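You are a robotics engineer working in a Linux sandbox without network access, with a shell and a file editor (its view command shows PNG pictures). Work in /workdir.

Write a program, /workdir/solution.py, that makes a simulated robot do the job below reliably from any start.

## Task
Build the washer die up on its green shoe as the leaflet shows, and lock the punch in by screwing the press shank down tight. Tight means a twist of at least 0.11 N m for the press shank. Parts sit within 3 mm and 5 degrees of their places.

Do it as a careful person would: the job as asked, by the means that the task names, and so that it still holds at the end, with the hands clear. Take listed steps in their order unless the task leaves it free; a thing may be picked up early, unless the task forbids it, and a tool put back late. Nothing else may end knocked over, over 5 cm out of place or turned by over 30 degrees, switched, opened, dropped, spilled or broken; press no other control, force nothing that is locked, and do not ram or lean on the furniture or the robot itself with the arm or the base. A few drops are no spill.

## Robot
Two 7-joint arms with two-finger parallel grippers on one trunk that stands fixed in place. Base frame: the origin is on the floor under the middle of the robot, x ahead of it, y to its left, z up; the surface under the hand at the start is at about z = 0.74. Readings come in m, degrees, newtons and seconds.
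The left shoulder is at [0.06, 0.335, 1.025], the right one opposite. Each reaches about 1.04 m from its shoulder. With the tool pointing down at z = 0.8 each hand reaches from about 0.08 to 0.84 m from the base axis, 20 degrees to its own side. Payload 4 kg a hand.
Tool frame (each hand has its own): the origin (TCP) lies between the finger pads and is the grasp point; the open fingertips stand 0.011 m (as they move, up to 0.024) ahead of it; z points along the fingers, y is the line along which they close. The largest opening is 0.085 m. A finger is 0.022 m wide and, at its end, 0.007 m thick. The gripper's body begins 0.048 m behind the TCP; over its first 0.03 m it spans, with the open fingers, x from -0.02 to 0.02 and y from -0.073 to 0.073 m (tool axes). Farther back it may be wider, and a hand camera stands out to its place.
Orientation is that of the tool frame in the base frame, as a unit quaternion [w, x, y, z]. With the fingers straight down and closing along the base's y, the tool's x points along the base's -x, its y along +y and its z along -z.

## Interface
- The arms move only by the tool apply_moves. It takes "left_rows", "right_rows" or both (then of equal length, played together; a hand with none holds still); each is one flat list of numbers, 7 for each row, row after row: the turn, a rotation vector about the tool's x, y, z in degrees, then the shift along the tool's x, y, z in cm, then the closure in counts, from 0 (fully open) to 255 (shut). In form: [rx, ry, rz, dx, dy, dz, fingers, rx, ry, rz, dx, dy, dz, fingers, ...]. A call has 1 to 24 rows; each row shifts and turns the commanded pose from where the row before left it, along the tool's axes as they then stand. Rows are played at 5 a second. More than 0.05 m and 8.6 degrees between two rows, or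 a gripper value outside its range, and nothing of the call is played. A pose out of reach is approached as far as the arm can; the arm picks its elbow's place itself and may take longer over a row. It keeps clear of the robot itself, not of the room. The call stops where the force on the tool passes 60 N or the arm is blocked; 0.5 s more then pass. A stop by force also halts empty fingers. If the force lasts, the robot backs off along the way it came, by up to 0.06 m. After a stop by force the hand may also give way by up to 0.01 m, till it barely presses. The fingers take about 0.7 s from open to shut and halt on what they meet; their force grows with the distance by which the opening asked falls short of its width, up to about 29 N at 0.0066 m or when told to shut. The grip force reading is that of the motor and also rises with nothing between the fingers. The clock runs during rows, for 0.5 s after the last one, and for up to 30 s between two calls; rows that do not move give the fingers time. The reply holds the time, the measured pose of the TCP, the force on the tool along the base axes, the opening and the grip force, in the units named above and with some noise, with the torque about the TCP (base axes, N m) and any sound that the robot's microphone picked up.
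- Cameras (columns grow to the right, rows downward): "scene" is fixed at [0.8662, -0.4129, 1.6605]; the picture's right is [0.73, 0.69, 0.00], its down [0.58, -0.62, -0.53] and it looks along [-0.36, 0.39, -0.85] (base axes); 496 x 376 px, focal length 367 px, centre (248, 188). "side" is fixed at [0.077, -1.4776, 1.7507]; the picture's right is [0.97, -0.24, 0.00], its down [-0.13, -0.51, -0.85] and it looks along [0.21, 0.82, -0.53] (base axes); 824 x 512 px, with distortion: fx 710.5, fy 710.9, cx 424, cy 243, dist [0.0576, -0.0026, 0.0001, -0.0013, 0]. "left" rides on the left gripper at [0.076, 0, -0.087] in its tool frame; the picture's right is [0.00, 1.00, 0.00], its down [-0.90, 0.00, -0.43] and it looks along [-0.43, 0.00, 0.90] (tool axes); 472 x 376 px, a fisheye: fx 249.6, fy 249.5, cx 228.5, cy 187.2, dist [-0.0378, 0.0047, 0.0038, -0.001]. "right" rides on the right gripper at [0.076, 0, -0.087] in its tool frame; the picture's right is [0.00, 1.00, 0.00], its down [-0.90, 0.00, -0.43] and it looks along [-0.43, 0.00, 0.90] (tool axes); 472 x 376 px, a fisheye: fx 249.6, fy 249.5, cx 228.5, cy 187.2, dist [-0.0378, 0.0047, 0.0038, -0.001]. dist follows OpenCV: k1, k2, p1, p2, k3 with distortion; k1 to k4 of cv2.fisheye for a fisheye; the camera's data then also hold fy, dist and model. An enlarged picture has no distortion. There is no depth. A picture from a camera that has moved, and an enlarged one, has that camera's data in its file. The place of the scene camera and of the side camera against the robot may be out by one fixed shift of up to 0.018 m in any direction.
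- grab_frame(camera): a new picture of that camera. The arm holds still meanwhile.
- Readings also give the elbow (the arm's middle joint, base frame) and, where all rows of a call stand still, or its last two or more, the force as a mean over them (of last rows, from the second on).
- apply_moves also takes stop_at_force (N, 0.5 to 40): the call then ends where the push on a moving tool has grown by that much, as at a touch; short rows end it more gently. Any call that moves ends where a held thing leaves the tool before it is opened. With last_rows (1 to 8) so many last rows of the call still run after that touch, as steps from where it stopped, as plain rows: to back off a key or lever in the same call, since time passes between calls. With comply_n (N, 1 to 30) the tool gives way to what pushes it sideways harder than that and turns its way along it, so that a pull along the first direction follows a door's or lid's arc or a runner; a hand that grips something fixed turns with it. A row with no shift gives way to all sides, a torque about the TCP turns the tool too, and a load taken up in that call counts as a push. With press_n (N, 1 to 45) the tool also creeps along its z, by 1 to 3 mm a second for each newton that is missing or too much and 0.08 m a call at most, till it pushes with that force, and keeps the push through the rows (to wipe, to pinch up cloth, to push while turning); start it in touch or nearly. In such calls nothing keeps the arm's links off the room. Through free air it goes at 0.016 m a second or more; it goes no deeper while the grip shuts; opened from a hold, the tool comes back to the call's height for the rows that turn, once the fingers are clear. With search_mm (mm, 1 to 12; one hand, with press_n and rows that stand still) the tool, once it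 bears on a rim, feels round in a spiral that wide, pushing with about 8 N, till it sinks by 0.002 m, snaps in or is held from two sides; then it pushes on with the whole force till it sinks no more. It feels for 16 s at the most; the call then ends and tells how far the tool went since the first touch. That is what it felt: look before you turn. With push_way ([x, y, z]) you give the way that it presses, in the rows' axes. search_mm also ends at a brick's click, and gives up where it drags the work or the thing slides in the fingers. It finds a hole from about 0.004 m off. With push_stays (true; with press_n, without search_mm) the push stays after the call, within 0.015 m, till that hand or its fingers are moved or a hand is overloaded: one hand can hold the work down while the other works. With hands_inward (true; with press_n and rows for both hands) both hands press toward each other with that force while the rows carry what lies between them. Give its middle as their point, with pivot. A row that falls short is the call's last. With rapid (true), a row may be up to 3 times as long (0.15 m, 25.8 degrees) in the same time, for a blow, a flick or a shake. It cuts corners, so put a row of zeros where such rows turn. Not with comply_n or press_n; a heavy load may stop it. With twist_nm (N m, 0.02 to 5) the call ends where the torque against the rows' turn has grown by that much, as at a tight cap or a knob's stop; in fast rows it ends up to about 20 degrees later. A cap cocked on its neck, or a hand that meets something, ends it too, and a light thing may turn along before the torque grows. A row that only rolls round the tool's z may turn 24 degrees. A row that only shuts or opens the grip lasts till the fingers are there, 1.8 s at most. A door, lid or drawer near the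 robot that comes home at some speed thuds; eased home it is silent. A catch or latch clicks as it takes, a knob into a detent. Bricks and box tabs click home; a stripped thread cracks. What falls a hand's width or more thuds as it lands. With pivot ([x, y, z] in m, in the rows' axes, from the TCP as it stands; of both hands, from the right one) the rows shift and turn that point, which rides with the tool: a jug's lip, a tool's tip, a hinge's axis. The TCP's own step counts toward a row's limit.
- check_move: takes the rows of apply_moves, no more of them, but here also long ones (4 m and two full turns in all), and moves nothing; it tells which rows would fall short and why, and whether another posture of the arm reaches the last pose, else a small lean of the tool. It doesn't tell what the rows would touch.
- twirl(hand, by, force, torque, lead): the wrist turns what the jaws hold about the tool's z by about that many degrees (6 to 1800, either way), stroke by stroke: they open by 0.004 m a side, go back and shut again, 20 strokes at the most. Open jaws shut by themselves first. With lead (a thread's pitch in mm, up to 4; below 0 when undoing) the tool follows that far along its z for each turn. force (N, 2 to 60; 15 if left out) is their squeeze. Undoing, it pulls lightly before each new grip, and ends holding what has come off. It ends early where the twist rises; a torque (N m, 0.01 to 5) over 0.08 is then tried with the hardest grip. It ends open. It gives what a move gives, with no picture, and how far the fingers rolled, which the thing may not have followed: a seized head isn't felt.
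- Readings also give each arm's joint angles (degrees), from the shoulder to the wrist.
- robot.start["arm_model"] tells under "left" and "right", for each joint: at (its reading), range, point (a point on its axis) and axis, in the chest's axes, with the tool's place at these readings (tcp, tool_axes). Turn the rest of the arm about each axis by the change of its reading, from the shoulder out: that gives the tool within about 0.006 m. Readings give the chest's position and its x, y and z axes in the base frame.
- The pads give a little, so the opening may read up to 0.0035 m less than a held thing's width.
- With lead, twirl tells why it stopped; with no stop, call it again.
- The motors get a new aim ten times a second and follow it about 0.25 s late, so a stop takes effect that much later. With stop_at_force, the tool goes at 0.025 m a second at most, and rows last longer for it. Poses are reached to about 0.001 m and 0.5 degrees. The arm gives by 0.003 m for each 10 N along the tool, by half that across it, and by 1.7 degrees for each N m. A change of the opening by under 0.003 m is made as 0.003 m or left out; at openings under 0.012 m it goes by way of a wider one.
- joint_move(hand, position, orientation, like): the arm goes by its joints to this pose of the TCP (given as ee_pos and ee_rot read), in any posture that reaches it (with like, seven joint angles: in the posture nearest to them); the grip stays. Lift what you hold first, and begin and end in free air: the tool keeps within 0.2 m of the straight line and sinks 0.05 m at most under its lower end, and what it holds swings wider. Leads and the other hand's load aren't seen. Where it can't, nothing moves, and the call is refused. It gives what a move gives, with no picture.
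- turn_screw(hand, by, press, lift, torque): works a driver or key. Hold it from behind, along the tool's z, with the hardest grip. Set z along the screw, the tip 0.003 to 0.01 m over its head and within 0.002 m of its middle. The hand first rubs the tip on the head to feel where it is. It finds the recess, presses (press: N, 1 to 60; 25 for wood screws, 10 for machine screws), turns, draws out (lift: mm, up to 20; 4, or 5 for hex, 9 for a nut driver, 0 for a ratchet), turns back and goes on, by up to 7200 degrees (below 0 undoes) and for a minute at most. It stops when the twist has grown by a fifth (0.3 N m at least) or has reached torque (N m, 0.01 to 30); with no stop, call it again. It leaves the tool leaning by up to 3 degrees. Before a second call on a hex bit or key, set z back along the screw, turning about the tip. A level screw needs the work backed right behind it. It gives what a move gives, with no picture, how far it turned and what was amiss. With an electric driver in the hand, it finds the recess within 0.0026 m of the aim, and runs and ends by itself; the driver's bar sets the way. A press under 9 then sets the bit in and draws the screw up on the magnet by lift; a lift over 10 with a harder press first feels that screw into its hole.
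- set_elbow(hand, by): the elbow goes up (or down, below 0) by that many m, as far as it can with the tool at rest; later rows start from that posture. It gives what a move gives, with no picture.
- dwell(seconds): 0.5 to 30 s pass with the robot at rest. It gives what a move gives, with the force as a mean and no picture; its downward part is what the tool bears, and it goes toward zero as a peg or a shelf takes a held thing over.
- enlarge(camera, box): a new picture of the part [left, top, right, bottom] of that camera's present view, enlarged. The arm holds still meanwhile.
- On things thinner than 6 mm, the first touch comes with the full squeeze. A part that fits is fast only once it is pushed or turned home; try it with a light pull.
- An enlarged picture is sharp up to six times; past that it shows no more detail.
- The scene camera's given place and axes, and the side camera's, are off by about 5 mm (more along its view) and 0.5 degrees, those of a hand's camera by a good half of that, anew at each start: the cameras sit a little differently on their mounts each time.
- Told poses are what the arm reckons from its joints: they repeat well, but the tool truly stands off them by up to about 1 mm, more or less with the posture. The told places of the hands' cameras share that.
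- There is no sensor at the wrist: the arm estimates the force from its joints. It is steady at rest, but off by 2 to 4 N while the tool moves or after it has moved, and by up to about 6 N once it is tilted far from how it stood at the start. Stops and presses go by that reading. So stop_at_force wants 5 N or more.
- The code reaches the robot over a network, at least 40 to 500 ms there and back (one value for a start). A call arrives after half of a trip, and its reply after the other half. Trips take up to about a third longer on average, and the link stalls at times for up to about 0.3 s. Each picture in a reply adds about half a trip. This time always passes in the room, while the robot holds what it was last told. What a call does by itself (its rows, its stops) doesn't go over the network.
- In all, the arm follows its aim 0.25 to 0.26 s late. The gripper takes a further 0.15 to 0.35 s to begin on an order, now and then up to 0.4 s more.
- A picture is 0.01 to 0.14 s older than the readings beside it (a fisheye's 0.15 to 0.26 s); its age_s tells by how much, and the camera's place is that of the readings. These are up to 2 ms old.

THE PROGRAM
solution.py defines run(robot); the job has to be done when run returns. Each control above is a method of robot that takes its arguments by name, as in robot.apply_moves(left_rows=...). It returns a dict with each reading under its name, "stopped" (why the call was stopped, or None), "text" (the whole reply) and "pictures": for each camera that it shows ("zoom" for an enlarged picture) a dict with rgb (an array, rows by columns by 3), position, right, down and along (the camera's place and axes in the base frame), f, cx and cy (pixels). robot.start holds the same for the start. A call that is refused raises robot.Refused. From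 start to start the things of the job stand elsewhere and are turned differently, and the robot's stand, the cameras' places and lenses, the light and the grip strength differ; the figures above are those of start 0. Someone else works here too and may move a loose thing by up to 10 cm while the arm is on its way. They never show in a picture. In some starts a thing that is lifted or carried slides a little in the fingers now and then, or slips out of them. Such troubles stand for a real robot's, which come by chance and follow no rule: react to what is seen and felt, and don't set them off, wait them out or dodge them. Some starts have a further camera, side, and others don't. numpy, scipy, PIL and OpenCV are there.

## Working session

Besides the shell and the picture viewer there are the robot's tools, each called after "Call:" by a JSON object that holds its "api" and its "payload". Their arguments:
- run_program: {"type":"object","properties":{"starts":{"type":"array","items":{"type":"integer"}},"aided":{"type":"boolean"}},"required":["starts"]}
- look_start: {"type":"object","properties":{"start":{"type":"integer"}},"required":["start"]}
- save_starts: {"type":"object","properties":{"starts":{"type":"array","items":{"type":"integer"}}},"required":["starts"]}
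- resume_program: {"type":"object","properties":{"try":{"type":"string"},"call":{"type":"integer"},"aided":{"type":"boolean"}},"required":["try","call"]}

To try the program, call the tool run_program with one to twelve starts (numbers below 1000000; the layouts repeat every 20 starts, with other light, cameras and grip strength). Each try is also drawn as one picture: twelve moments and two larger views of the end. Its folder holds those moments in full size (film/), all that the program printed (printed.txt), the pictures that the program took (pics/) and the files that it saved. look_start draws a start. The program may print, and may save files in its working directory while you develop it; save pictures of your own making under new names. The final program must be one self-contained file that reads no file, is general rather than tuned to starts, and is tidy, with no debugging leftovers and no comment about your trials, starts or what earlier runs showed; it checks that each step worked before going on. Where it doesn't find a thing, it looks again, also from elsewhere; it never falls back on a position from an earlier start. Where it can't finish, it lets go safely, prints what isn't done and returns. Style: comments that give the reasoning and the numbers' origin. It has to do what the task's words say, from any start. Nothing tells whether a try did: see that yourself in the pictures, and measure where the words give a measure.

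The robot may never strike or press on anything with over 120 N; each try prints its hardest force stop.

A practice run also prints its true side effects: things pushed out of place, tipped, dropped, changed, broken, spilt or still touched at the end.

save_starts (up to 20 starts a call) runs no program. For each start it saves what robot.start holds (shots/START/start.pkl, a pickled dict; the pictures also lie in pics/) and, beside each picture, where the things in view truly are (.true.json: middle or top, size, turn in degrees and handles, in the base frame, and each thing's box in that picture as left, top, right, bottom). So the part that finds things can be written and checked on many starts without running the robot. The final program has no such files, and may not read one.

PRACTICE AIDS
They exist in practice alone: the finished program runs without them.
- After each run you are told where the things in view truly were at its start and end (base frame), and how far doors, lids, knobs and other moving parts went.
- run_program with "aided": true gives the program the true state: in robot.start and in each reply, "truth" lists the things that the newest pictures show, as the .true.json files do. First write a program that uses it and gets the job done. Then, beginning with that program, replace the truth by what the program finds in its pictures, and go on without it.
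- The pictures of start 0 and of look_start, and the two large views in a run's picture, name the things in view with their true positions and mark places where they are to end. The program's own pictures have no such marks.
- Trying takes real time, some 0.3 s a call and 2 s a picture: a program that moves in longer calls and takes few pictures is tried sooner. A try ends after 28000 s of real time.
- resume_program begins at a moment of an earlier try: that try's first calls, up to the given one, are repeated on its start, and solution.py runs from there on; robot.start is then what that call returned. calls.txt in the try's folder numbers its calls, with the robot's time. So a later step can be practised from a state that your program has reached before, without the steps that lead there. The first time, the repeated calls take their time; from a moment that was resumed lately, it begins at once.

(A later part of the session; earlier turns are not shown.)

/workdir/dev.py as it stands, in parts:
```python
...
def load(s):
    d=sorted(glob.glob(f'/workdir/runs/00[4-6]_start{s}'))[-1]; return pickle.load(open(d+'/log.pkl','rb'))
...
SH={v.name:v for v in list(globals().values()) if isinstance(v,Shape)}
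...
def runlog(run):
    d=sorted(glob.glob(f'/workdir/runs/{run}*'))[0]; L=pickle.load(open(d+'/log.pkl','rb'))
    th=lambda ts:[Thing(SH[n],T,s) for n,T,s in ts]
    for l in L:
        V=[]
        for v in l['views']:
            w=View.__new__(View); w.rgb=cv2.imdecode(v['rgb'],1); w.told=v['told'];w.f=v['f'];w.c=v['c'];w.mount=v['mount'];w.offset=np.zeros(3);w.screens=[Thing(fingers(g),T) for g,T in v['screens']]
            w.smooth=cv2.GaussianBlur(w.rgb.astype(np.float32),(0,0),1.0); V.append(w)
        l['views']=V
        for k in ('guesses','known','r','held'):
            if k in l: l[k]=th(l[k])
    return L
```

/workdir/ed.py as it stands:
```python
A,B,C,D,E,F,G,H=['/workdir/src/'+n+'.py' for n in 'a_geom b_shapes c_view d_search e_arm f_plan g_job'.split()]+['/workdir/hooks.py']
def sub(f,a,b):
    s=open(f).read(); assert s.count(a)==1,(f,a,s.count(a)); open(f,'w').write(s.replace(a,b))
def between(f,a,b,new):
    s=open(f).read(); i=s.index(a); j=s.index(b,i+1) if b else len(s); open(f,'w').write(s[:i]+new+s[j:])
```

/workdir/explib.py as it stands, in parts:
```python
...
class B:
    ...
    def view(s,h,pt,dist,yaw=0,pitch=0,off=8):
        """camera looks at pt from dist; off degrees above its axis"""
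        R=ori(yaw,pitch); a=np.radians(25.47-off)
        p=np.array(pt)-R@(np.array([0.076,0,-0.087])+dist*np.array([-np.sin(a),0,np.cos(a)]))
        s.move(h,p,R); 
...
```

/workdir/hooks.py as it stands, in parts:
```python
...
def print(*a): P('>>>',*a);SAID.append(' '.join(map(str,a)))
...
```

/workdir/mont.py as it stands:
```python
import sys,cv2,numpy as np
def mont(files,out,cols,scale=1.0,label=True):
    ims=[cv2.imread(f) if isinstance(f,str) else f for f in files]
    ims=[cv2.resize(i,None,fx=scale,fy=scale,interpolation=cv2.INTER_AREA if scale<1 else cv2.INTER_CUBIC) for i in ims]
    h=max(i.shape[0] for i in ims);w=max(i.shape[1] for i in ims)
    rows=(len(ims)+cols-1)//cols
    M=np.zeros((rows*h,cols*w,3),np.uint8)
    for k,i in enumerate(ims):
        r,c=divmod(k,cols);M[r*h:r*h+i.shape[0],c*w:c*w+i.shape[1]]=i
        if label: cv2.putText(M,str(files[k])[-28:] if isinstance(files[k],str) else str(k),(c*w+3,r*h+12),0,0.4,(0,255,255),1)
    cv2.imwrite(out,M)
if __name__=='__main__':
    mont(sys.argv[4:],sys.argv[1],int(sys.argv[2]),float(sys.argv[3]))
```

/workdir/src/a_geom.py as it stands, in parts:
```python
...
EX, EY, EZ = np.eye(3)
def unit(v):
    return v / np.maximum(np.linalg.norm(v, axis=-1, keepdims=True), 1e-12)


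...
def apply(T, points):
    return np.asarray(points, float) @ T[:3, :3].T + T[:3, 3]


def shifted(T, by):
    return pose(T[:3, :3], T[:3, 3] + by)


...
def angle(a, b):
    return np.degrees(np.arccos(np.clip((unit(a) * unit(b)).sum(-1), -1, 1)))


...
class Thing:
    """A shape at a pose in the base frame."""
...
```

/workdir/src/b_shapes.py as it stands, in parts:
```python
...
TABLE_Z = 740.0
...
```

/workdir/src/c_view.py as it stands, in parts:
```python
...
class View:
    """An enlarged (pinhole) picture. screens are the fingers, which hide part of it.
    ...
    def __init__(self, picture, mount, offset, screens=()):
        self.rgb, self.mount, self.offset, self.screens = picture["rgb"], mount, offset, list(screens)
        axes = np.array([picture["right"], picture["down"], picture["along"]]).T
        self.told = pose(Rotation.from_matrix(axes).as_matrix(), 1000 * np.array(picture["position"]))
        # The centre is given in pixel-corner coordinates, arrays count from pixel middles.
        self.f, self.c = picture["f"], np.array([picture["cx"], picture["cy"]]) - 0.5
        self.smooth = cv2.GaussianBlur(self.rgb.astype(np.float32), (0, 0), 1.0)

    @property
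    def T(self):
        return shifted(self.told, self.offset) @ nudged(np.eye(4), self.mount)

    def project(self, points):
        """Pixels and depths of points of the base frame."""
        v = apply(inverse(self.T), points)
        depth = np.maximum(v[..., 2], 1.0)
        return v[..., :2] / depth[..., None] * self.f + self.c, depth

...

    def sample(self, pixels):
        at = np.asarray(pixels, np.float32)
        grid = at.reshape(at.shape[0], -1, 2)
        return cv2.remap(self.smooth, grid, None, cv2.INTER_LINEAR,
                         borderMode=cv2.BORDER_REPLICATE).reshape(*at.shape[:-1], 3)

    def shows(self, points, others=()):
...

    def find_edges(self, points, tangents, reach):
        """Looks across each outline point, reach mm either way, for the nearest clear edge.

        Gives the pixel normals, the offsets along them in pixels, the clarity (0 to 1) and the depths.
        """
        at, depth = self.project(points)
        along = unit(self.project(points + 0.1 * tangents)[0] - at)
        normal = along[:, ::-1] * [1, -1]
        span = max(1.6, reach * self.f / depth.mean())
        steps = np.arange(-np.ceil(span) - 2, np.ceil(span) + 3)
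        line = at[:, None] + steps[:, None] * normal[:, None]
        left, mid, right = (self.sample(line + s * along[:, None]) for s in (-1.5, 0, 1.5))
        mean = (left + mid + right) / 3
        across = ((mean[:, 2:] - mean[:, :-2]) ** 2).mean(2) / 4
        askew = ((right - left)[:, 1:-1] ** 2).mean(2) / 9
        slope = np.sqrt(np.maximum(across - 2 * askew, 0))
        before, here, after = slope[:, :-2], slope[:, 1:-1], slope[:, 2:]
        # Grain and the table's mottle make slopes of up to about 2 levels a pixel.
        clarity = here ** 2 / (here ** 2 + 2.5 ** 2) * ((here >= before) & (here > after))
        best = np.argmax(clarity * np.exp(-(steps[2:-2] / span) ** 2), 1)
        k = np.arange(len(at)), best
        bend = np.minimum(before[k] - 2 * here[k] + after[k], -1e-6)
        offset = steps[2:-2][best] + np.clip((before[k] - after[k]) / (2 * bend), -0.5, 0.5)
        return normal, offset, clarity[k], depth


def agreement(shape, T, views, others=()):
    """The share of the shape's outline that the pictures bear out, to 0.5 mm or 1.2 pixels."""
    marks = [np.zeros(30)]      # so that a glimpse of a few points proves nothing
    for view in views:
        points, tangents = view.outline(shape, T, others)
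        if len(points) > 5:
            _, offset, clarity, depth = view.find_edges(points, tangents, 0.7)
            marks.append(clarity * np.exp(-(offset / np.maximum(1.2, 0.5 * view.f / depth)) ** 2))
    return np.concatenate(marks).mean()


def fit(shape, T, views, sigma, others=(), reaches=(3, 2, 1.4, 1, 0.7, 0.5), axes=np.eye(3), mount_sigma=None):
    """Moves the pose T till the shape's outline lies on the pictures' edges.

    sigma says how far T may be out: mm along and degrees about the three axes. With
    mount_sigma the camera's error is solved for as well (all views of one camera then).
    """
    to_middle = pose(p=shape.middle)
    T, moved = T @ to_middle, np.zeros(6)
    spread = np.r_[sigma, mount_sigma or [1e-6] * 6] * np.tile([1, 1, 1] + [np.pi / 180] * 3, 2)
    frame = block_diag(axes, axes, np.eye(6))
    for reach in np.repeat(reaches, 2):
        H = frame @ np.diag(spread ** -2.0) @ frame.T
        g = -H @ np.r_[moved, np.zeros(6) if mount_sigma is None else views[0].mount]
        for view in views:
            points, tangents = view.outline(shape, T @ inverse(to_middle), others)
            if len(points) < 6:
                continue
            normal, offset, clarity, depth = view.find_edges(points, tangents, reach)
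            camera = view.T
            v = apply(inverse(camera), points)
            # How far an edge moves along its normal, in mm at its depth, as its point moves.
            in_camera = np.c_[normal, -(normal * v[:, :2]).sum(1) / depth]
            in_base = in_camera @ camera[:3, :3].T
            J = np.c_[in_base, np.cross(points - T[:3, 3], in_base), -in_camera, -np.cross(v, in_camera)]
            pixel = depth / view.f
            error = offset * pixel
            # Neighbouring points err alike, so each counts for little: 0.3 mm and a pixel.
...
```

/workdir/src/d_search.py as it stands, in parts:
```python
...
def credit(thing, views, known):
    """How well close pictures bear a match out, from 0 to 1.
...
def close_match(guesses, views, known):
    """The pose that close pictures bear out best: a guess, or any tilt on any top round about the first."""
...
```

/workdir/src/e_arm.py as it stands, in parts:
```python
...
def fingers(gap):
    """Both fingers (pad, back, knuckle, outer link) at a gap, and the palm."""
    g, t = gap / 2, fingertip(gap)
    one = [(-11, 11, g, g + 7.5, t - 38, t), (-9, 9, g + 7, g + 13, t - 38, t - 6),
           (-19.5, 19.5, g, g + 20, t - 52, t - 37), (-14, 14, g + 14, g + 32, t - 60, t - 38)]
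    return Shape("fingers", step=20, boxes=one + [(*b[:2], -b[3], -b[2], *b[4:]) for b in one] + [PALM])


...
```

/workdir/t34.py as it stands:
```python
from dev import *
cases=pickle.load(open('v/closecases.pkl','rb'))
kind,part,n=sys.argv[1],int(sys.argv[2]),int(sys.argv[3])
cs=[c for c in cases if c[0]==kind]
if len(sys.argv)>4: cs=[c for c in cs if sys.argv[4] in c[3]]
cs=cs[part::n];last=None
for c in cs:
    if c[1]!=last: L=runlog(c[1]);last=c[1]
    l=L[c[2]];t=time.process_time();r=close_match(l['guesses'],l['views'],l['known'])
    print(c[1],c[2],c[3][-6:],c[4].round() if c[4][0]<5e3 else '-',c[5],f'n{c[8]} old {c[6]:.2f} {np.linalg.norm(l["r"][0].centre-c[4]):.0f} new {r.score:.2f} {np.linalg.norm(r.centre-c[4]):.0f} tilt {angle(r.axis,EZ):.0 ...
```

```bash
cd /workdir && export OMP_NUM_THREADS=1; (timeout 560 python3 t34.py empty 0 4 > v/e0.txt 2>&1 &) ; cat > t35.py <<'EOF'
from dev import *
cases=pickle.load(open('v/closecases.pkl','rb'))
sel=[('023_start42',29),('026_start50',32),('026_start51',23),('030_start65',24),('030_start65',33),('030_start68',23)]
rows=[]
for run,i in sel:
    l=runlog(run)[i];c=[c for c in cases if c[1]==run and c[2]==i][0];r=l['r'][0]
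    ax=unit(r.axis*[1,1,0]);ims=[]
    for v in l['views'][:4]:
        sight=unit(c[4]-v.T[:3,3]);ey=unit(np.cross(sight,ax))
        xs=np.arange(-70,70,1/3);ys=np.arange(-25,25,1/3)
        P=c[4]+xs[None,:,None]*ax+ys[:,None,None]*ey
        im=cv2.remap(v.rgb[...,::-1].copy(),v.project(P)[0].astype(np.float32),None,cv2.INTER_CUBIC)
        for y in (-8,8): cv2.line(im,(0,75+3*y),(25,75+3*y),(0,255,0),1);cv2.line(im,(395,75+3*y),(420,75+3*y),(0,255,0),1)
        ims.append(im)
    rows.append(np.hstack(ims))
cv2.imwrite('v/m.png',np.vstack(rows))
EOF
python3 t35.py
```

```text
(no output)
```

View /workdir/v/m.png

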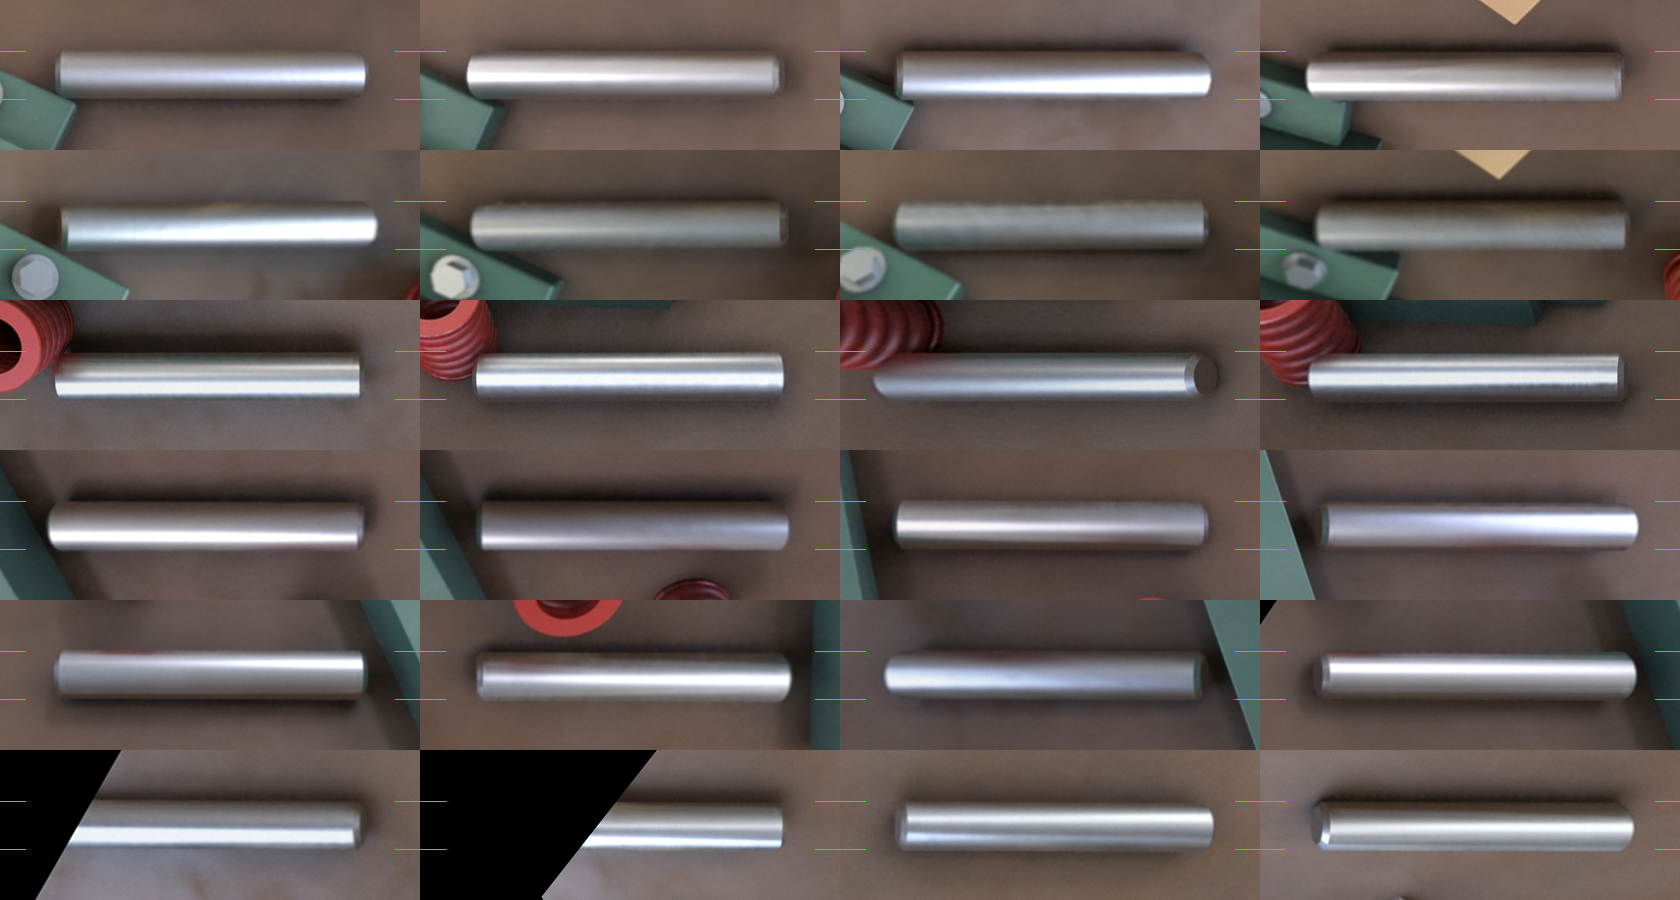

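```bash
cd /workdir && export OMP_NUM_THREADS=1; cat > t35.py <<'EOF'
from dev import *
cases=pickle.load(open('v/closecases.pkl','rb'))
sel=[('023_start42',29),('026_start50',32),('026_start51',23),('030_start65',24),('030_start65',33),('030_start68',23)]
rows=[]
for run,i in sel:
    l=runlog(run)[i];c=[c for c in cases if c[1]==run and c[2]==i][0];r=l['r'][0]
    ax=unit(r.axis*[1,1,0]);ims=[];e=r.centre-c[4];print(run,i,'along',round(e@ax,1),'across',round(e@np.cross(EZ,ax),1),'up',round(e[2],1))
    for v in l['views'][:4]:
        sight=unit(c[4]-v.T[:3,3]);ey=unit(np.cross(sight,ax))
        xs=np.arange(-70,70,1/3);ys=np.arange(-25,25,1/3)
        P=c[4]+xs[None,:,None]*ax+ys[:,None,None]*ey
        im=cv2.remap(v.smooth,v.project(P)[0].astype(np.float32),None,cv2.INTER_LINEAR)
        q=np.log((im[...,2]+4)/(im[...,0]+4));q=q-np.median(q)
        im=cv2.cvtColor(np.clip(100+q*400,0,255).astype(np.uint8),cv2.COLOR_GRAY2BGR)
        for y in (-8,8): cv2.line(im,(0,75+3*y),(25,75+3*y),(0,255,0),1);cv2.line(im,(395,75+3*y),(420,75+3*y),(0,255,0),1)
        ims.append(im)
    rows.append(np.hstack(ims))
cv2.imwrite('v/m.png',np.vstack(rows))
EOF
python3 t35.py; cat v/e0.txt
```

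```text
023_start42 29 along -0.3 across 0.1 up 0.7
026_start50 32 along 1.7 across 2.6 up 4.2
026_start51 23 along 0.1 across 6.1 up -0.6
030_start65 24 along 0.3 across 4.6 up 4.5
030_start65 33 along -0.1 across 2.4 up -0.7
030_start68 23 along -0.3 across 8.9 up 5.5
021_start17 32  punch [209. 197.   8.] 87 n2 old 0.20 771 new 0.20 771 tilt 101 5s
021_start17 37  punch [209. 197.   8.] 87 n2 old 0.16 932 new 0.22 954 tilt 143 17s
```

View /workdir/v/m.png

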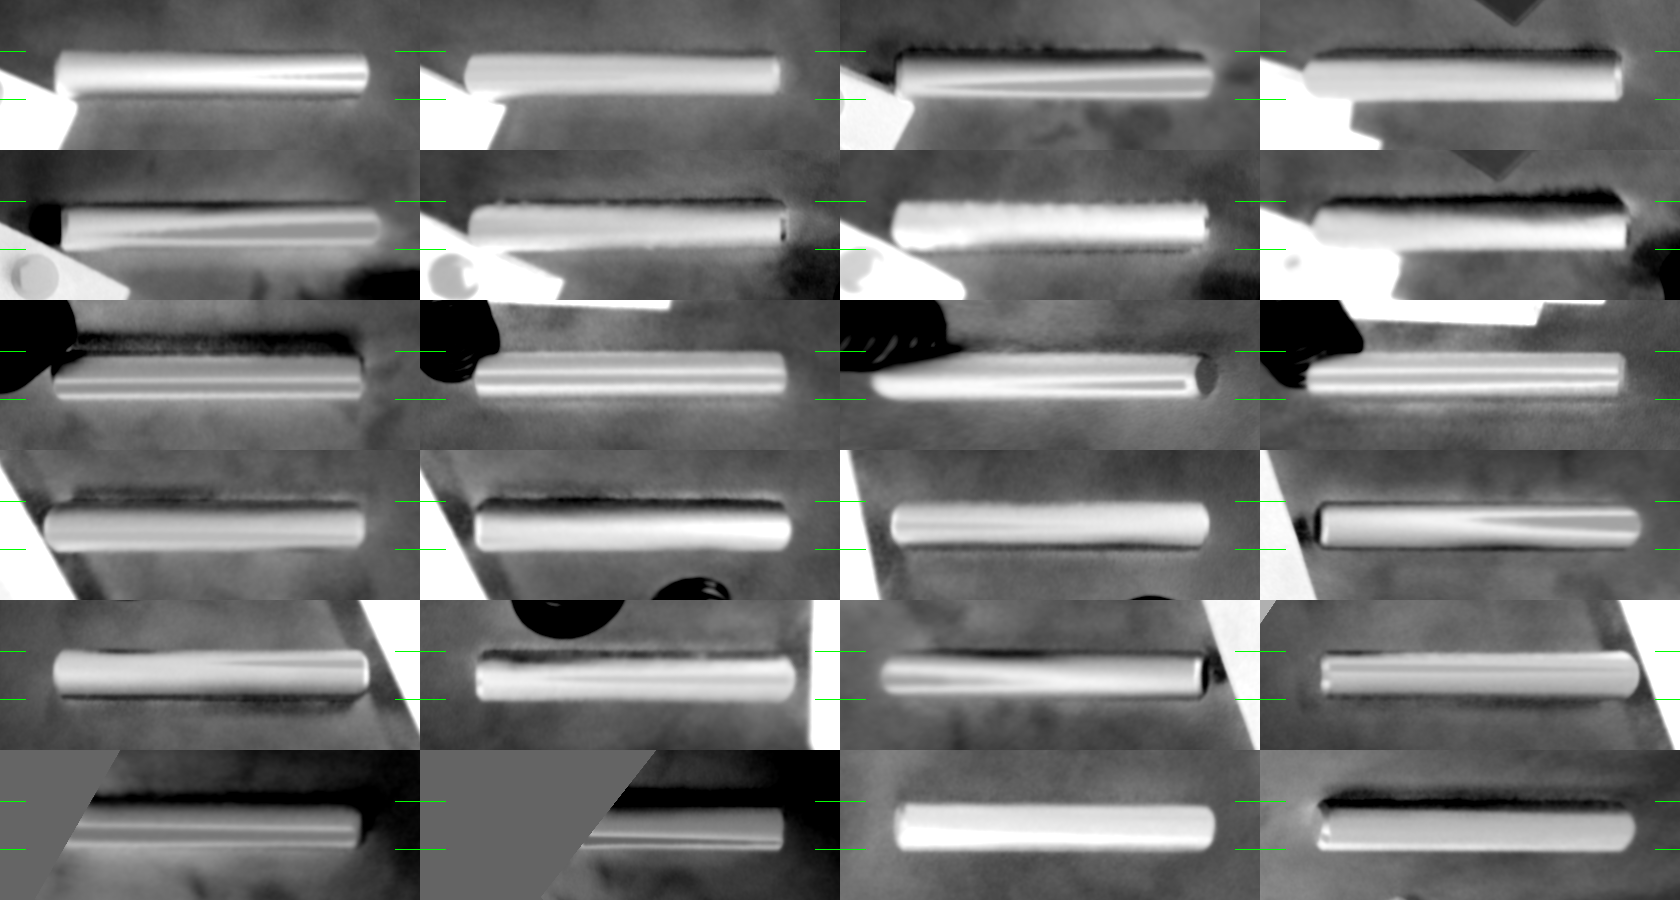

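```bash
cd /workdir && export OMP_NUM_THREADS=1; cat > t36.py <<'EOF'
from dev import *
cases=pickle.load(open('v/closecases.pkl','rb'))
cs=[c for c in cases if c[3] in('guide pillar','piercing punch','die ring') and c[5] is not None and 60<c[5]<120 and c[0] in('ok','miss')]
print(collections.Counter((c[0],c[3]) for c in cs))
out=[];last=None
for c in cs:
    if c[1]!=last: L=runlog(c[1]);last=c[1]
    l=L[c[2]]
    out.append((c,[ (v.rgb,v.told,v.f,v.c,v.mount,[(round(2*t.shape.boxes[0,1,0]),t.T) for t in v.screens]) for v in l['views']],[(t.shape.name,t.T,t.score) for t in l['known']],l['r'][0].T,[(t.shape.name,t.T,t.score) for t in l['guesses']]))
pickle.dump(out,open('v/lying.pkl','wb'))
print([t for t in l['truth'] if t['name']==c[3]])
EOF
python3 t36.py; ls -la v/lying.pkl; cat v/e0.txt
```

```text
Counter({('miss', 'guide pillar'): 30, ('ok', 'guide pillar'): 22, ('ok', 'piercing punch'): 13, ('miss', 'piercing punch'): 5, ('ok', 'die ring'): 4})
[{'name': 'piercing punch', 'centre': [0.545, -0.055, 0.748], 'size': [0.018, 0.018, 0.069], 'yaw': 69.0, 'tilt': 87, 'foot_top_z': [0.735, 0.761]}]
-rw-r--r-- 1 agent agent 151240474 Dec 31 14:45 v/lying.pkl
021_start17 32  punch [209. 197.   8.] 87 n2 old 0.20 771 new 0.20 771 tilt 101 5s
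021_start17 37  punch [209. 197.   8.] 87 n2 old 0.16 932 new 0.22 954 tilt 143 17s
021_start17 42  punch [209. 197.   8.] 87 n4 old 0.17 862 new 0.17 862 tilt 90 27s
```

```bash
cd /workdir && export OMP_NUM_THREADS=1; cp -r src src_030b; cat > /tmp/e1.py <<'EOF'
from ed import *
sub(C,"""        self.smooth = cv2.GaussianBlur(self.rgb.astype(np.float32), (0, 0), 1.0)

""","""
    @functools.cached_property
    def smooth(self):
        return cv2.GaussianBlur(self.rgb.astype(np.float32), (0, 0), 1.0)

    @functools.cached_property
    def tint(self):
        \"\"\"Blue over red, scaled to about the levels of the picture itself. Glints and shadows hardly show in it.\"\"\"
        return cv2.GaussianBlur(TS * np.log((self.smooth[..., 2] + 12) / (self.smooth[..., 0] + 12)), (0, 0), TB)

""")
sub(C,"""    def sample(self, pixels):
        at = np.asarray(pixels, np.float32)
        grid = at.reshape(at.shape[0], -1, 2)
        return cv2.remap(self.smooth, grid, None, cv2.INTER_LINEAR,
                         borderMode=cv2.BORDER_REPLICATE).reshape(*at.shape[:-1], 3)
""","""    def sample(self, pixels, by_tint=False):
        at = np.asarray(pixels, np.float32)
        grid = at.reshape(at.shape[0], -1, 2)
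        return cv2.remap(self.tint if by_tint else self.smooth, grid, None, cv2.INTER_LINEAR,
                         borderMode=cv2.BORDER_REPLICATE).reshape(*at.shape[:-1], -1)
""")
sub(C,"def find_edges(self, points, tangents, reach):","def find_edges(self, points, tangents, reach, by_tint):")
sub(C,"self.sample(line + s * along[:, None]) for","self.sample(line + s * along[:, None], by_tint) for")
sub(C,"""def agreement(shape, T, views, others=()):""",'''TS, TB, TOL = 200, 0.7, 1.0
def mirrors_table(shape, T):
    """Bright steel lying low mirrors the brown table at its flanks. Only its grey middle, 1 mm or so in, stands out."""
    return shape.colour == "steel" and abs(T[2, 2]) < 0.5 and apply(T, shape.middle)[2] < TABLE_Z + 25


def agreement(shape, T, views, others=()):''')
sub(C,"""            _, offset, clarity, depth = view.find_edges(points, tangents, 0.7)
            marks.append(clarity * np.exp(-(offset / np.maximum(1.2, 0.5 * view.f / depth)) ** 2))""",
"""            _, offset, clarity, depth = view.find_edges(points, tangents, 1.4 * slack, by_tint)
            marks.append(clarity * np.exp(-(offset / np.maximum(1.2, slack * view.f / depth)) ** 2))""")
sub(C,"""    marks = [np.zeros(30)]      # so that""","""    by_tint = mirrors_table(shape, T)
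    slack = TOL if by_tint else 0.5
    marks = [np.zeros(30)]      # so that""")
sub(C,"""    T, moved = T @ to_middle, np.zeros(6)""","""    T, moved, by_tint = T @ to_middle, np.zeros(6), mirrors_table(shape, T)""")
sub(C,"view.find_edges(points, tangents, reach)\n            camera","view.find_edges(points, tangents, max(reach, 1.4 * TOL * by_tint), by_tint)\n            camera")
EOF
PYTHONPATH=. python3 /tmp/e1.py
cat > t37.py <<'EOF'
import dev
from dev import *
data=pickle.load(open('v/lying.pkl','rb'))
def mk(v):
    w=View.__new__(View);w.rgb,w.told,w.f,w.c,w.mount,s=v;w.offset=np.zeros(3);w.screens=[Thing(fingers(g),T) for g,T in s];return w
mt=dev.mirrors_table
for cfg in eval(sys.argv[1]):
    dev.mirrors_table=mt if cfg else (lambda *a:False)
    if cfg: dev.TS,dev.TB,dev.TOL=cfg
    res=collections.defaultdict(list)
    for c,V,K,T,G in data:
        sh=SH[c[3]];V=[mk(v) for v in V];K=[Thing(SH[n],t,s) for n,t,s in K]
        r=Thing(sh,T)
        if np.linalg.norm(r.centre-c[4])>12: continue
        t0=shifted(T,c[4]-r.centre)
        f=fit(sh,t0,V,[4,4,0.7,.3,.3,8],K,(2,1.4,1,.7,.5));s=credit(f,V,K);e=f.centre-c[4]
        # best false neighbour
        fs=[fit(sh,shifted(t0,d),V,[2,2,2,3,3,3],K,(1.4,1,.6)) for d in ([4,4,0],[-4,4,0],[4,-4,0],[-4,-4,0],[3,3,5],[-3,3,5],[3,-3,5],[-3,-3,5],[0,0,6])]
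        fl=max([0]+[credit(x,V,K) for x in fs if np.linalg.norm(x.centre-c[4])>3])
        res[c[3]].append((s,np.linalg.norm(e[:2]),e[2],fl,s-fl))
    for n,r in res.items():
        r=np.array(r);print(cfg,n,len(r),'score',np.percentile(r[:,0],[0,10,50]),'err',np.percentile(r[:,1],[50,90,100]),'dz',np.percentile(r[:,2],[10,90]),'false',np.percentile(r[:,3],[50,100]),'margin',np.percentile(r[:,4],[0,10,50]),flush=True)
EOF
python3 t37.py "[None,(200,.7,1.0),(200,.7,.7),(130,.7,1.0)]"
```

```text
None die ring 4 score [0.51 0.52 0.54] err [0.92 1.37 1.41] dz [-1.45  0.04] false [0.2  0.31] margin [0.22 0.26 0.37]
None piercing punch 16 score [0.25 0.29 0.38] err [0.6  0.82 0.98] dz [-1.07  0.65] false [0.23 0.29] margin [0.01 0.04 0.14]
None guide pillar 46 score [0.19 0.24 0.35] err [0.51 1.03 1.4 ] dz [-0.9  0.4] false [0.29 0.41] margin [-0.09 -0.08  0.06]
(200, 0.7, 1.0) die ring 4 score [0.57 0.58 0.6 ] err [0.68 1.26 1.4 ] dz [-0.58 -0.06] false [0.27 0.37] margin [0.2  0.24 0.34]
(200, 0.7, 1.0) piercing punch 16 score [0.31 0.4  0.45] err [0.64 0.95 0.99] dz [-0.34  0.69] false [0.29 0.35] margin [-0.04  0.11  0.18]
(200, 0.7, 1.0) guide pillar 46 score [0.33 0.35 0.43] err [0.51 0.8  1.29] dz [-0.77  0.62] false [0.31 0.41] margin [0.01 0.05 0.11]
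(200, 0.7, 0.7) die ring 4 score [0.5  0.51 0.55] err [0.67 1.26 1.4 ] dz [-0.59 -0.06] false [0.21 0.32] margin [0.19 0.23 0.36]
(200, 0.7, 0.7) piercing punch 16 score [0.29 0.34 0.39] err [0.63 0.95 0.98] dz [-0.34  0.69] false [0.24 0.32] margin [-0.03  0.08  0.17]
(200, 0.7, 0.7) guide pillar 46 score [0.25 0.27 0.36] err [0.51 0.8  1.29] dz [-0.79  0.6 ] false [0.27 0.36] margin [-0.04  0.02  0.08]
(130, 0.7, 1.0) die ring 4 score [0.49 0.49 0.51] err [0.69 1.27 1.4 ] dz [-0.56 -0.04] false [0.24 0.32] margin [0.16 0.2  0.28]
(130, 0.7, 1.0) piercing punch 16 score [0.28 0.34 0.37] err [0.63 0.96 1.01] dz [-0.2   0.74] false [0.24 0.29] margin [0.   0.09 0.15]
(130, 0.7, 1.0) guide pillar 46 score [0.27 0.29 0.37] err [0.52 0.78 1.29] dz [-0.72  0.61] false [0.27 0.38] margin [-0.05  0.03  0.1 ]
```

```bash
cd /workdir && export OMP_NUM_THREADS=1; python3 t37.py "[(300,.7,1.0),(300,1.4,1.0),(200,.7,1.4),(300,1.4,1.4),(200,1.4,1.4)]"; cat v/e0.txt
```

```text
(300, 0.7, 1.0) die ring 4 score [0.63 0.63 0.65] err [0.67 1.25 1.4 ] dz [-0.62 -0.08] false [0.3  0.42] margin [0.21 0.25 0.37]
(300, 0.7, 1.0) piercing punch 16 score [0.33 0.45 0.5 ] err [0.61 0.93 0.98] dz [-0.38  0.64] false [0.33 0.39] margin [-0.06  0.12  0.2 ]
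(300, 0.7, 1.0) guide pillar 46 score [0.36 0.39 0.47] err [0.5  0.78 1.29] dz [-0.91  0.59] false [0.35 0.45] margin [0.   0.05 0.11]
(300, 1.4, 1.0) die ring 4 score [0.58 0.59 0.61] err [0.71 1.27 1.4 ] dz [-0.68 -0.05] false [0.29 0.38] margin [0.2  0.24 0.34]
(300, 1.4, 1.0) piercing punch 16 score [0.31 0.4  0.44] err [0.62 0.99 1.04] dz [-0.33  0.73] false [0.3  0.36] margin [-0.05  0.1   0.17]
(300, 1.4, 1.0) guide pillar 46 score [0.29 0.35 0.42] err [0.52 0.88 1.31] dz [-0.91  0.66] false [0.32 0.42] margin [-0.1   0.03  0.1 ]
(200, 0.7, 1.4) die ring 4 score [0.62 0.62 0.63] err [0.69 1.27 1.4 ] dz [-0.59 -0.06] false [0.36 0.43] margin [0.19 0.21 0.28]
(200, 0.7, 1.4) piercing punch 16 score [0.33 0.47 0.5 ] err [0.64 0.96 1.  ] dz [-0.31  0.72] false [0.34 0.41] margin [-0.04  0.12  0.16]
(200, 0.7, 1.4) guide pillar 46 score [0.36 0.42 0.49] err [0.51 0.81 1.29] dz [-0.8   0.63] false [0.37 0.48] margin [0.03 0.07 0.12]
(300, 1.4, 1.4) die ring 4 score [0.63 0.64 0.65] err [0.72 1.28 1.4 ] dz [-0.67 -0.05] false [0.37 0.44] margin [0.19 0.21 0.29]
(300, 1.4, 1.4) piercing punch 16 score [0.33 0.46 0.51] err [0.62 0.99 1.04] dz [-0.31  0.74] false [0.36 0.44] margin [-0.05  0.11  0.15]
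(300, 1.4, 1.4) guide pillar 46 score [0.34 0.42 0.5 ] err [0.51 0.89 1.31] dz [-0.92  0.66] false [0.38 0.49] margin [-0.11  0.05  0.11]
(200, 1.4, 1.4) die ring 4 score [0.57 0.57 0.58] err [0.72 1.28 1.4 ] dz [-0.6  -0.04] false [0.34 0.39] margin [0.17 0.18 0.25]
(200, 1.4, 1.4) piercing punch 16 score [0.3  0.41 0.44] err [0.63 0.99 1.05] dz [-0.17  0.78] false [0.32 0.42] margin [-0.02  0.09  0.14]
(200, 1.4, 1.4) guide pillar 46 score [0.29 0.37 0.45] err [0.53 0.9  1.3 ] dz [-0.91  0.66] false [0.34 0.44] margin [-0.11  0.03  0.1 ]
021_start17 32  punch [209. 197.   8.] 87 n2 old 0.20 771 new 0.20 771 tilt 101 5s
021_start17 37  punch [209. 197.   8.] 87 n2 old 0.16 932 new 0.22 954 tilt 143 17s
021_start17 42  punch [209. 197.   8.] 87 n4 old 0.17 862 new 0.17 862 tilt 90 27s
021_start17 47  punch [209. 197.   8.] 87 n2 old 0.20 856 new 0.20 856 tilt 88 16s
021_start17 51  punch [209. 197.   8.] 87 n2 old 0.12 927 new 0.12 927 tilt 87 16s
021_start17 55  punch [209. 197.   8.] 87 n2 old 0.10 899 new 0.10 899 tilt 140 15s
021_start17 60  punch [209. 197.   8.] 87 n2 old 0.15 941 new 0.24 917 tilt 79 18s
021_start17 64  punch [209. 197.   8.] 87 n4 old 0.23 852 new 0.23 852 tilt 86 26s
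021_start17 68  punch [209. 197.   8.] 87 n4 old 0.25 1279 new 0.25 1279 tilt 90 12s
023_start40 21 pillar [488. 162. 748.] 90 n2 old 0.15 122 new 0.30 121 tilt 33 13s
023_start40 26 pillar [488. 162. 748.] 90 n2 old 0.60 194 new 0.30 216 tilt 58 27s
023_start40 30 pillar [488. 162. 748.] 90 n2 old 0.59 194 new 0.24 180 tilt 94 25s
023_start42 22 pillar [641.  24. 748.] 90 n2 old 0.18 140 new 0.24 173 tilt 37 17s
023_start43 50  plate [ 350. -159.  752.] 174 n2 old 0.00 90 new 0.32 112 tilt 76 25s
023_start45 48  shank [ 714. -173.  758.] 103 n2 old 0.00 126 new 0.00 126 tilt 0 5s
026_start47 35 spring [ 207. 1046.   15.] 90 n2 old 0.00 1112 new 0.00 1112 tilt 80 4s
026_start49 58  plate [ 410. -134.  767.] 11 n2 old 0.00 116 new 0.08 109 tilt 63 15s
026_start50 29 pillar [520. 127. 748.] 90 n4 old 0.10 125 new 0.17 135 tilt 77 30s
026_start51 57  plate [270.  18. 751.] 0 n2 old 0.19 167 new 0.00 177 tilt 0 20s
029_start57 38  punch [ 597. -261.  748.] 87 n4 old 0.21 98 new 0.21 98 tilt 91 13s
030_start49 21 pillar [205. 263.   8.] 90 n2 old 0.20 776 new 0.20 775 tilt 87 19s
030_start49 26 pillar [465.  89. 767.] 114 n2 old 0.14 90 new 0.37 127 tilt 38 16s
030_start49 31 pillar [465.  89. 767.] 114 n2 old 0.10 170 new 0.12 182 tilt 37 14s
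030_start49 36 pillar [465.  89. 767.] 114 n4 old 0.26 191 new 0.26 191 tilt 92 30s
```

```bash
cd /workdir && export OMP_NUM_THREADS=1; cat > /tmp/e1.py <<'EOF'
from ed import *
sub(C,"""        slope = np.sqrt(np.maximum(across - 2 * askew, 0))
""","""        slope = np.sqrt(np.maximum(across - 2 * askew, 0))
        if by_tint and POL:
            slope *= (mean[:, 2:, 0] - mean[:, :-2, 0]) * ((at.mean(0) - at) * normal).sum(1)[:, None] > 0
""")
sub(C,"TS, TB, TOL = 200, 0.7, 1.0","TS, TB, TOL, POL = 200, 0.7, 1.0, 1")
EOF
PYTHONPATH=. python3 /tmp/e1.py; sed -i 's/dev.TS,dev.TB,dev.TOL=cfg/dev.TS,dev.TB,dev.TOL,dev.POL=cfg/' t37.py;  (python3 t37.py "[(250,.1,1.2,0),(250,.1,1.2,1)]" > v/a.txt &); python3 t37.py "[(250,.7,1.2,0),(250,.7,1.2,1)]"; sleep 3; cat v/a.txt
```

```text
(250, 0.7, 1.2, 0) die ring 4 score [0.63 0.64 0.65] err [0.67 1.26 1.4 ] dz [-0.6  -0.07] false [0.33 0.43] margin [0.2  0.24 0.33]
(250, 0.7, 1.2, 0) piercing punch 16 score [0.33 0.47 0.51] err [0.65 0.94 0.99] dz [-0.36  0.67] false [0.34 0.38] margin [-0.05  0.12  0.19]
(250, 0.7, 1.2, 0) guide pillar 46 score [0.36 0.41 0.49] err [0.5  0.79 1.29] dz [-0.89  0.59] false [0.36 0.47] margin [0.01 0.07 0.12]
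(250, 0.7, 1.2, 1) die ring 4 score [0.41 0.43 0.49] err [0.68 1.19 1.28] dz [-0.38  0.17] false [0.29 0.39] margin [0.11 0.13 0.2 ]
(250, 0.7, 1.2, 1) piercing punch 16 score [0.25 0.36 0.39] err [0.68 0.98 1.02] dz [-0.36  0.74] false [0.27 0.37] margin [-0.03  0.07  0.13]
(250, 0.7, 1.2, 1) guide pillar 46 score [0.22 0.28 0.34] err [0.56 1.01 1.62] dz [-0.78  0.95] false [0.31 0.44] margin [-0.16 -0.03  0.04]
(250, 0.1, 1.2, 0) die ring 4 score [0.66 0.66 0.67] err [0.67 1.25 1.39] dz [-0.62 -0.07] false [0.34 0.45] margin [0.21 0.25 0.34]
(250, 0.1, 1.2, 0) piercing punch 16 score [0.34 0.49 0.53] err [0.65 0.91 0.98] dz [-0.35  0.62] false [0.36 0.4 ] margin [-0.06  0.13  0.19]
(250, 0.1, 1.2, 0) guide pillar 46 score [0.36 0.44 0.51] err [0.51 0.77 1.29] dz [-0.85  0.58] false [0.37 0.48] margin [0.05 0.06 0.13]
(250, 0.1, 1.2, 1) die ring 4 score [0.43 0.45 0.5 ] err [0.68 1.18 1.27] dz [-0.36  0.2 ] false [0.29 0.4 ] margin [0.13 0.15 0.2 ]
(250, 0.1, 1.2, 1) piercing punch 16 score [0.26 0.37 0.41] err [0.7  0.99 1.  ] dz [-0.32  0.71] false [0.29 0.39] margin [-0.04  0.06  0.14]
(250, 0.1, 1.2, 1) guide pillar 46 score [0.22 0.29 0.36] err [0.58 1.   1.65] dz [-0.66  0.9 ] false [0.32 0.44] margin [-0.14 -0.02  0.04]
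```

```bash
cd /workdir && export OMP_NUM_THREADS=1; cat > /tmp/e1.py <<'EOF'
from ed import *
sub(C,"""        if by_tint and POL:
            slope *= (mean[:, 2:, 0] - mean[:, :-2, 0]) * ((at.mean(0) - at) * normal).sum(1)[:, None] > 0
""","")
sub(C,"TS, TB, TOL, POL = 200, 0.7, 1.0, 1\n","")
sub(C,"cv2.GaussianBlur(TS * np.log((self.smooth[..., 2] + 12) / (self.smooth[..., 0] + 12)), (0, 0), TB)","250 * np.log((self.smooth[..., 2] + 12) / (self.smooth[..., 0] + 12))")
sub(C,'''    """Bright steel lying low mirrors the brown table at its flanks. Only its grey middle, 1 mm or so in, stands out."""
''','''    """Whether this is bright steel lying low. Its flanks mirror the table, so it is told by its tint, to 1.2 mm."""
''')
sub(C,"slack = TOL if by_tint else 0.5","slack = 1.2 if by_tint else 0.5")
sub(C,"max(reach, 1.4 * TOL * by_tint)","max(reach, 1.7 * by_tint)")
EOF
PYTHONPATH=. python3 /tmp/e1.py; sed -i 's/; *w.smooth=cv2.GaussianBlur(w.rgb.astype(np.float32),(0,0),1.0); V.append(w)/; V.append(w)/; s/^            w.smooth=cv2.GaussianBlur(w.rgb.astype(np.float32),(0,0),1.0); V.append(w)/            V.append(w)/' dev.py
cat > t38.py <<'EOF'
from dev import *
data=pickle.load(open('v/lying.pkl','rb'))[int(sys.argv[1])::2]
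def mk(v):
    w=View.__new__(View);w.rgb,w.told,w.f,w.c,w.mount,s=v;w.offset=np.zeros(3);w.screens=[Thing(fingers(g),T) for g,T in s];return w
for c,V,K,T,G in data:
    sh=SH[c[3]];V=[mk(v) for v in V];K,G=([Thing(SH[n],t,s) for n,t,s in X] for X in (K,G))
    t=time.process_time();r=close_match(G,V,K)
    print(c[1],c[2],c[3][-6:],c[5],f'n{c[8]} old {c[6]:.2f} {np.linalg.norm(Thing(sh,T).centre-c[4]):.0f} new {r.score:.2f} {np.linalg.norm(r.centre-c[4]):.0f} tilt {angle(r.axis,EZ):.0f} {time.process_time()-t:.0f}s',flush=True)
EOF
(python3 t38.py 0 > v/a.txt 2>&1 &); python3 t38.py 1 > v/b.txt 2>&1; sleep 20; sort v/a.txt v/b.txt
```

```text
021_start14 9 e ring 90 n2 old 0.62 2 new 0.68 2 tilt 90 3s
021_start16 32  punch 87 n2 old 0.16 26 new 0.30 129 tilt 122 20s
021_start16 34  punch 87 n2 old 0.38 1 new 0.62 1 tilt 88 3s
021_start16 35  punch 87 n4 old 0.39 1 new 0.61 1 tilt 88 6s
021_start18 7  punch 87 n2 old 0.34 1 new 0.53 1 tilt 87 3s
021_start18 8  punch 87 n4 old 0.38 1 new 0.51 1 tilt 87 5s
023_start42 19 pillar 90 n2 old 0.38 3 new 0.59 1 tilt 90 3s
023_start42 20 pillar 90 n4 old 0.25 6 new 0.45 2 tilt 91 27s
023_start42 21 pillar 90 n4 old 0.30 1 new 0.45 3 tilt 90 27s
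023_start42 27 pillar 90 n2 old 0.44 1 new 0.58 1 tilt 90 3s
023_start42 28 pillar 90 n4 old 0.30 0 new 0.45 1 tilt 90 28s
023_start42 29 pillar 90 n4 old 0.31 1 new 0.43 3 tilt 90 28s
023_start42 30 pillar 90 n2 old 0.33 17 new 0.57 0 tilt 90 6s
023_start42 31 pillar 90 n4 old 0.33 5 new 0.52 1 tilt 90 9s
023_start43 24 pillar 82 n2 old 0.34 60 new 0.58 4 tilt 82 15s
023_start43 25 pillar 82 n4 old 0.19 22 new 0.39 9 tilt 90 35s
023_start43 26 pillar 82 n4 old 0.19 19 new 0.41 7 tilt 90 32s
023_start43 28 pillar 82 n2 old 0.46 1 new 0.63 1 tilt 97 7s
024_start0 22 pillar 90 n2 old 0.48 0 new 0.59 1 tilt 90 6s
026_start49 16 pillar 68 n2 old 0.42 2 new 0.52 2 tilt 70 10s
026_start49 17 pillar 68 n4 old 0.36 2 new 0.49 2 tilt 66 31s
026_start49 22 pillar 90 n2 old 0.51 2 new 0.55 1 tilt 90 3s
026_start50 28 pillar 90 n2 old 0.22 104 new 0.24 15 tilt 96 18s
026_start50 31 pillar 90 n2 old 0.32 6 new 0.53 1 tilt 90 3s
026_start50 32 pillar 90 n4 old 0.25 5 new 0.49 1 tilt 90 28s
026_start50 33 pillar 90 n4 old 0.37 1 new 0.43 1 tilt 90 32s
026_start50 39 pillar 90 n2 old 0.26 15 new 0.58 1 tilt 90 5s
026_start50 40 pillar 90 n4 old 0.40 1 new 0.51 2 tilt 90 6s
026_start51 18 pillar 90 n2 old 0.34 10 new 0.37 6 tilt 89 15s
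026_start51 19 pillar 90 n4 old 0.30 10 new 0.47 0 tilt 89 30s
026_start51 20 pillar 90 n4 old 0.28 10 new 0.51 1 tilt 90 9s
026_start51 22 pillar 90 n2 old 0.44 6 new 0.52 1 tilt 90 4s
026_start51 23 pillar 90 n4 old 0.22 6 new 0.50 0 tilt 90 11s
026_start51 24 pillar 90 n4 old 0.33 6 new 0.51 1 tilt 90 11s
026_start51 26 pillar 90 n2 old 0.45 6 new 0.45 7 tilt 90 16s
026_start51 27 pillar 90 n4 old 0.36 4 new 0.50 2 tilt 89 18s
026_start51 29 pillar 90 n2 old 0.39 5 new 0.48 1 tilt 88 17s
026_start51 30 pillar 90 n4 old 0.37 1 new 0.48 2 tilt 89 29s
026_start51 33 pillar 90 n4 old 0.38 0 new 0.38 4 tilt 90 14s
026_start51 68  punch 87 n2 old 0.26 5 new 0.41 4 tilt 83 21s
026_start51 69  punch 87 n4 old 0.38 1 new 0.60 1 tilt 87 9s
029_start54 11 e ring 90 n2 old 0.54 3 new 0.66 1 tilt 89 4s
029_start57 36  punch 87 n2 old 0.21 76 new 0.35 11 tilt 93 9s
029_start57 40  punch 87 n2 old 0.31 1 new 0.58 1 tilt 87 3s
029_start57 41  punch 87 n4 old 0.38 1 new 0.56 1 tilt 88 7s
029_start58 10  punch 87 n2 old 0.37 1 new 0.53 2 tilt 89 4s
029_start58 11  punch 87 n4 old 0.40 1 new 0.50 0 tilt 87 6s
030_start64 19 pillar 90 n2 old 0.41 3 new 0.58 3 tilt 90 4s
030_start64 20 pillar 90 n4 old 0.37 1 new 0.53 1 tilt 90 6s
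030_start65 22 pillar 90 n2 old 0.30 6 new 0.56 1 tilt 93 4s
030_start65 23 pillar 90 n4 old 0.32 6 new 0.52 1 tilt 90 9s
030_start65 24 pillar 90 n4 old 0.32 6 new 0.52 1 tilt 90 9s
030_start65 31 pillar 90 n2 old 0.31 9 new 0.44 3 tilt 92 16s
030_start65 32 pillar 90 n4 old 0.29 9 new 0.51 0 tilt 90 6s
030_start65 33 pillar 90 n4 old 0.27 3 new 0.48 0 tilt 89 29s
030_start65 38 pillar 90 n2 old 0.28 6 new 0.58 1 tilt 90 4s
030_start65 39 pillar 90 n4 old 0.31 6 new 0.53 1 tilt 90 9s
030_start65 40 pillar 90 n4 old 0.32 7 new 0.48 2 tilt 91 29s
030_start65 81  punch 87 n2 old 0.41 1 new 0.56 1 tilt 87 3s
030_start65 82  punch 87 n4 old 0.45 0 new 0.54 1 tilt 87 6s
030_start65 85  punch 87 n2 old 0.29 1 new 0.49 1 tilt 89 7s
030_start65 86  punch 87 n4 old 0.32 1 new 0.50 0 tilt 88 13s
030_start66 20 e ring 90 n2 old 0.56 0 new 0.68 0 tilt 90 3s
030_start66 21 e ring 90 n4 old 0.51 1 new 0.66 1 tilt 90 6s
030_start67 22 pillar 90 n2 old 0.42 1 new 0.51 3 tilt 89 5s
030_start67 23 pillar 90 n4 old 0.43 1 new 0.52 1 tilt 90 6s
030_start67 26 pillar 90 n4 old 0.38 1 new 0.62 1 tilt 90 6s
030_start67 30 pillar 90 n2 old 0.40 1 new 0.61 1 tilt 91 4s
030_start67 31 pillar 90 n4 old 0.36 1 new 0.58 1 tilt 90 6s
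030_start68 20 pillar 90 n2 old 0.46 1 new 0.59 1 tilt 90 3s
030_start68 23 pillar 90 n4 old 0.30 10 new 0.47 1 tilt 90 15s
030_start68 24 pillar 90 n4 old 0.43 0 new 0.48 1 tilt 90 19s
030_start68 58  punch 87 n2 old 0.40 0 new 0.53 1 tilt 86 5s
030_start68 59  punch 87 n4 old 0.39 0 new 0.51 0 tilt 87 6s
```

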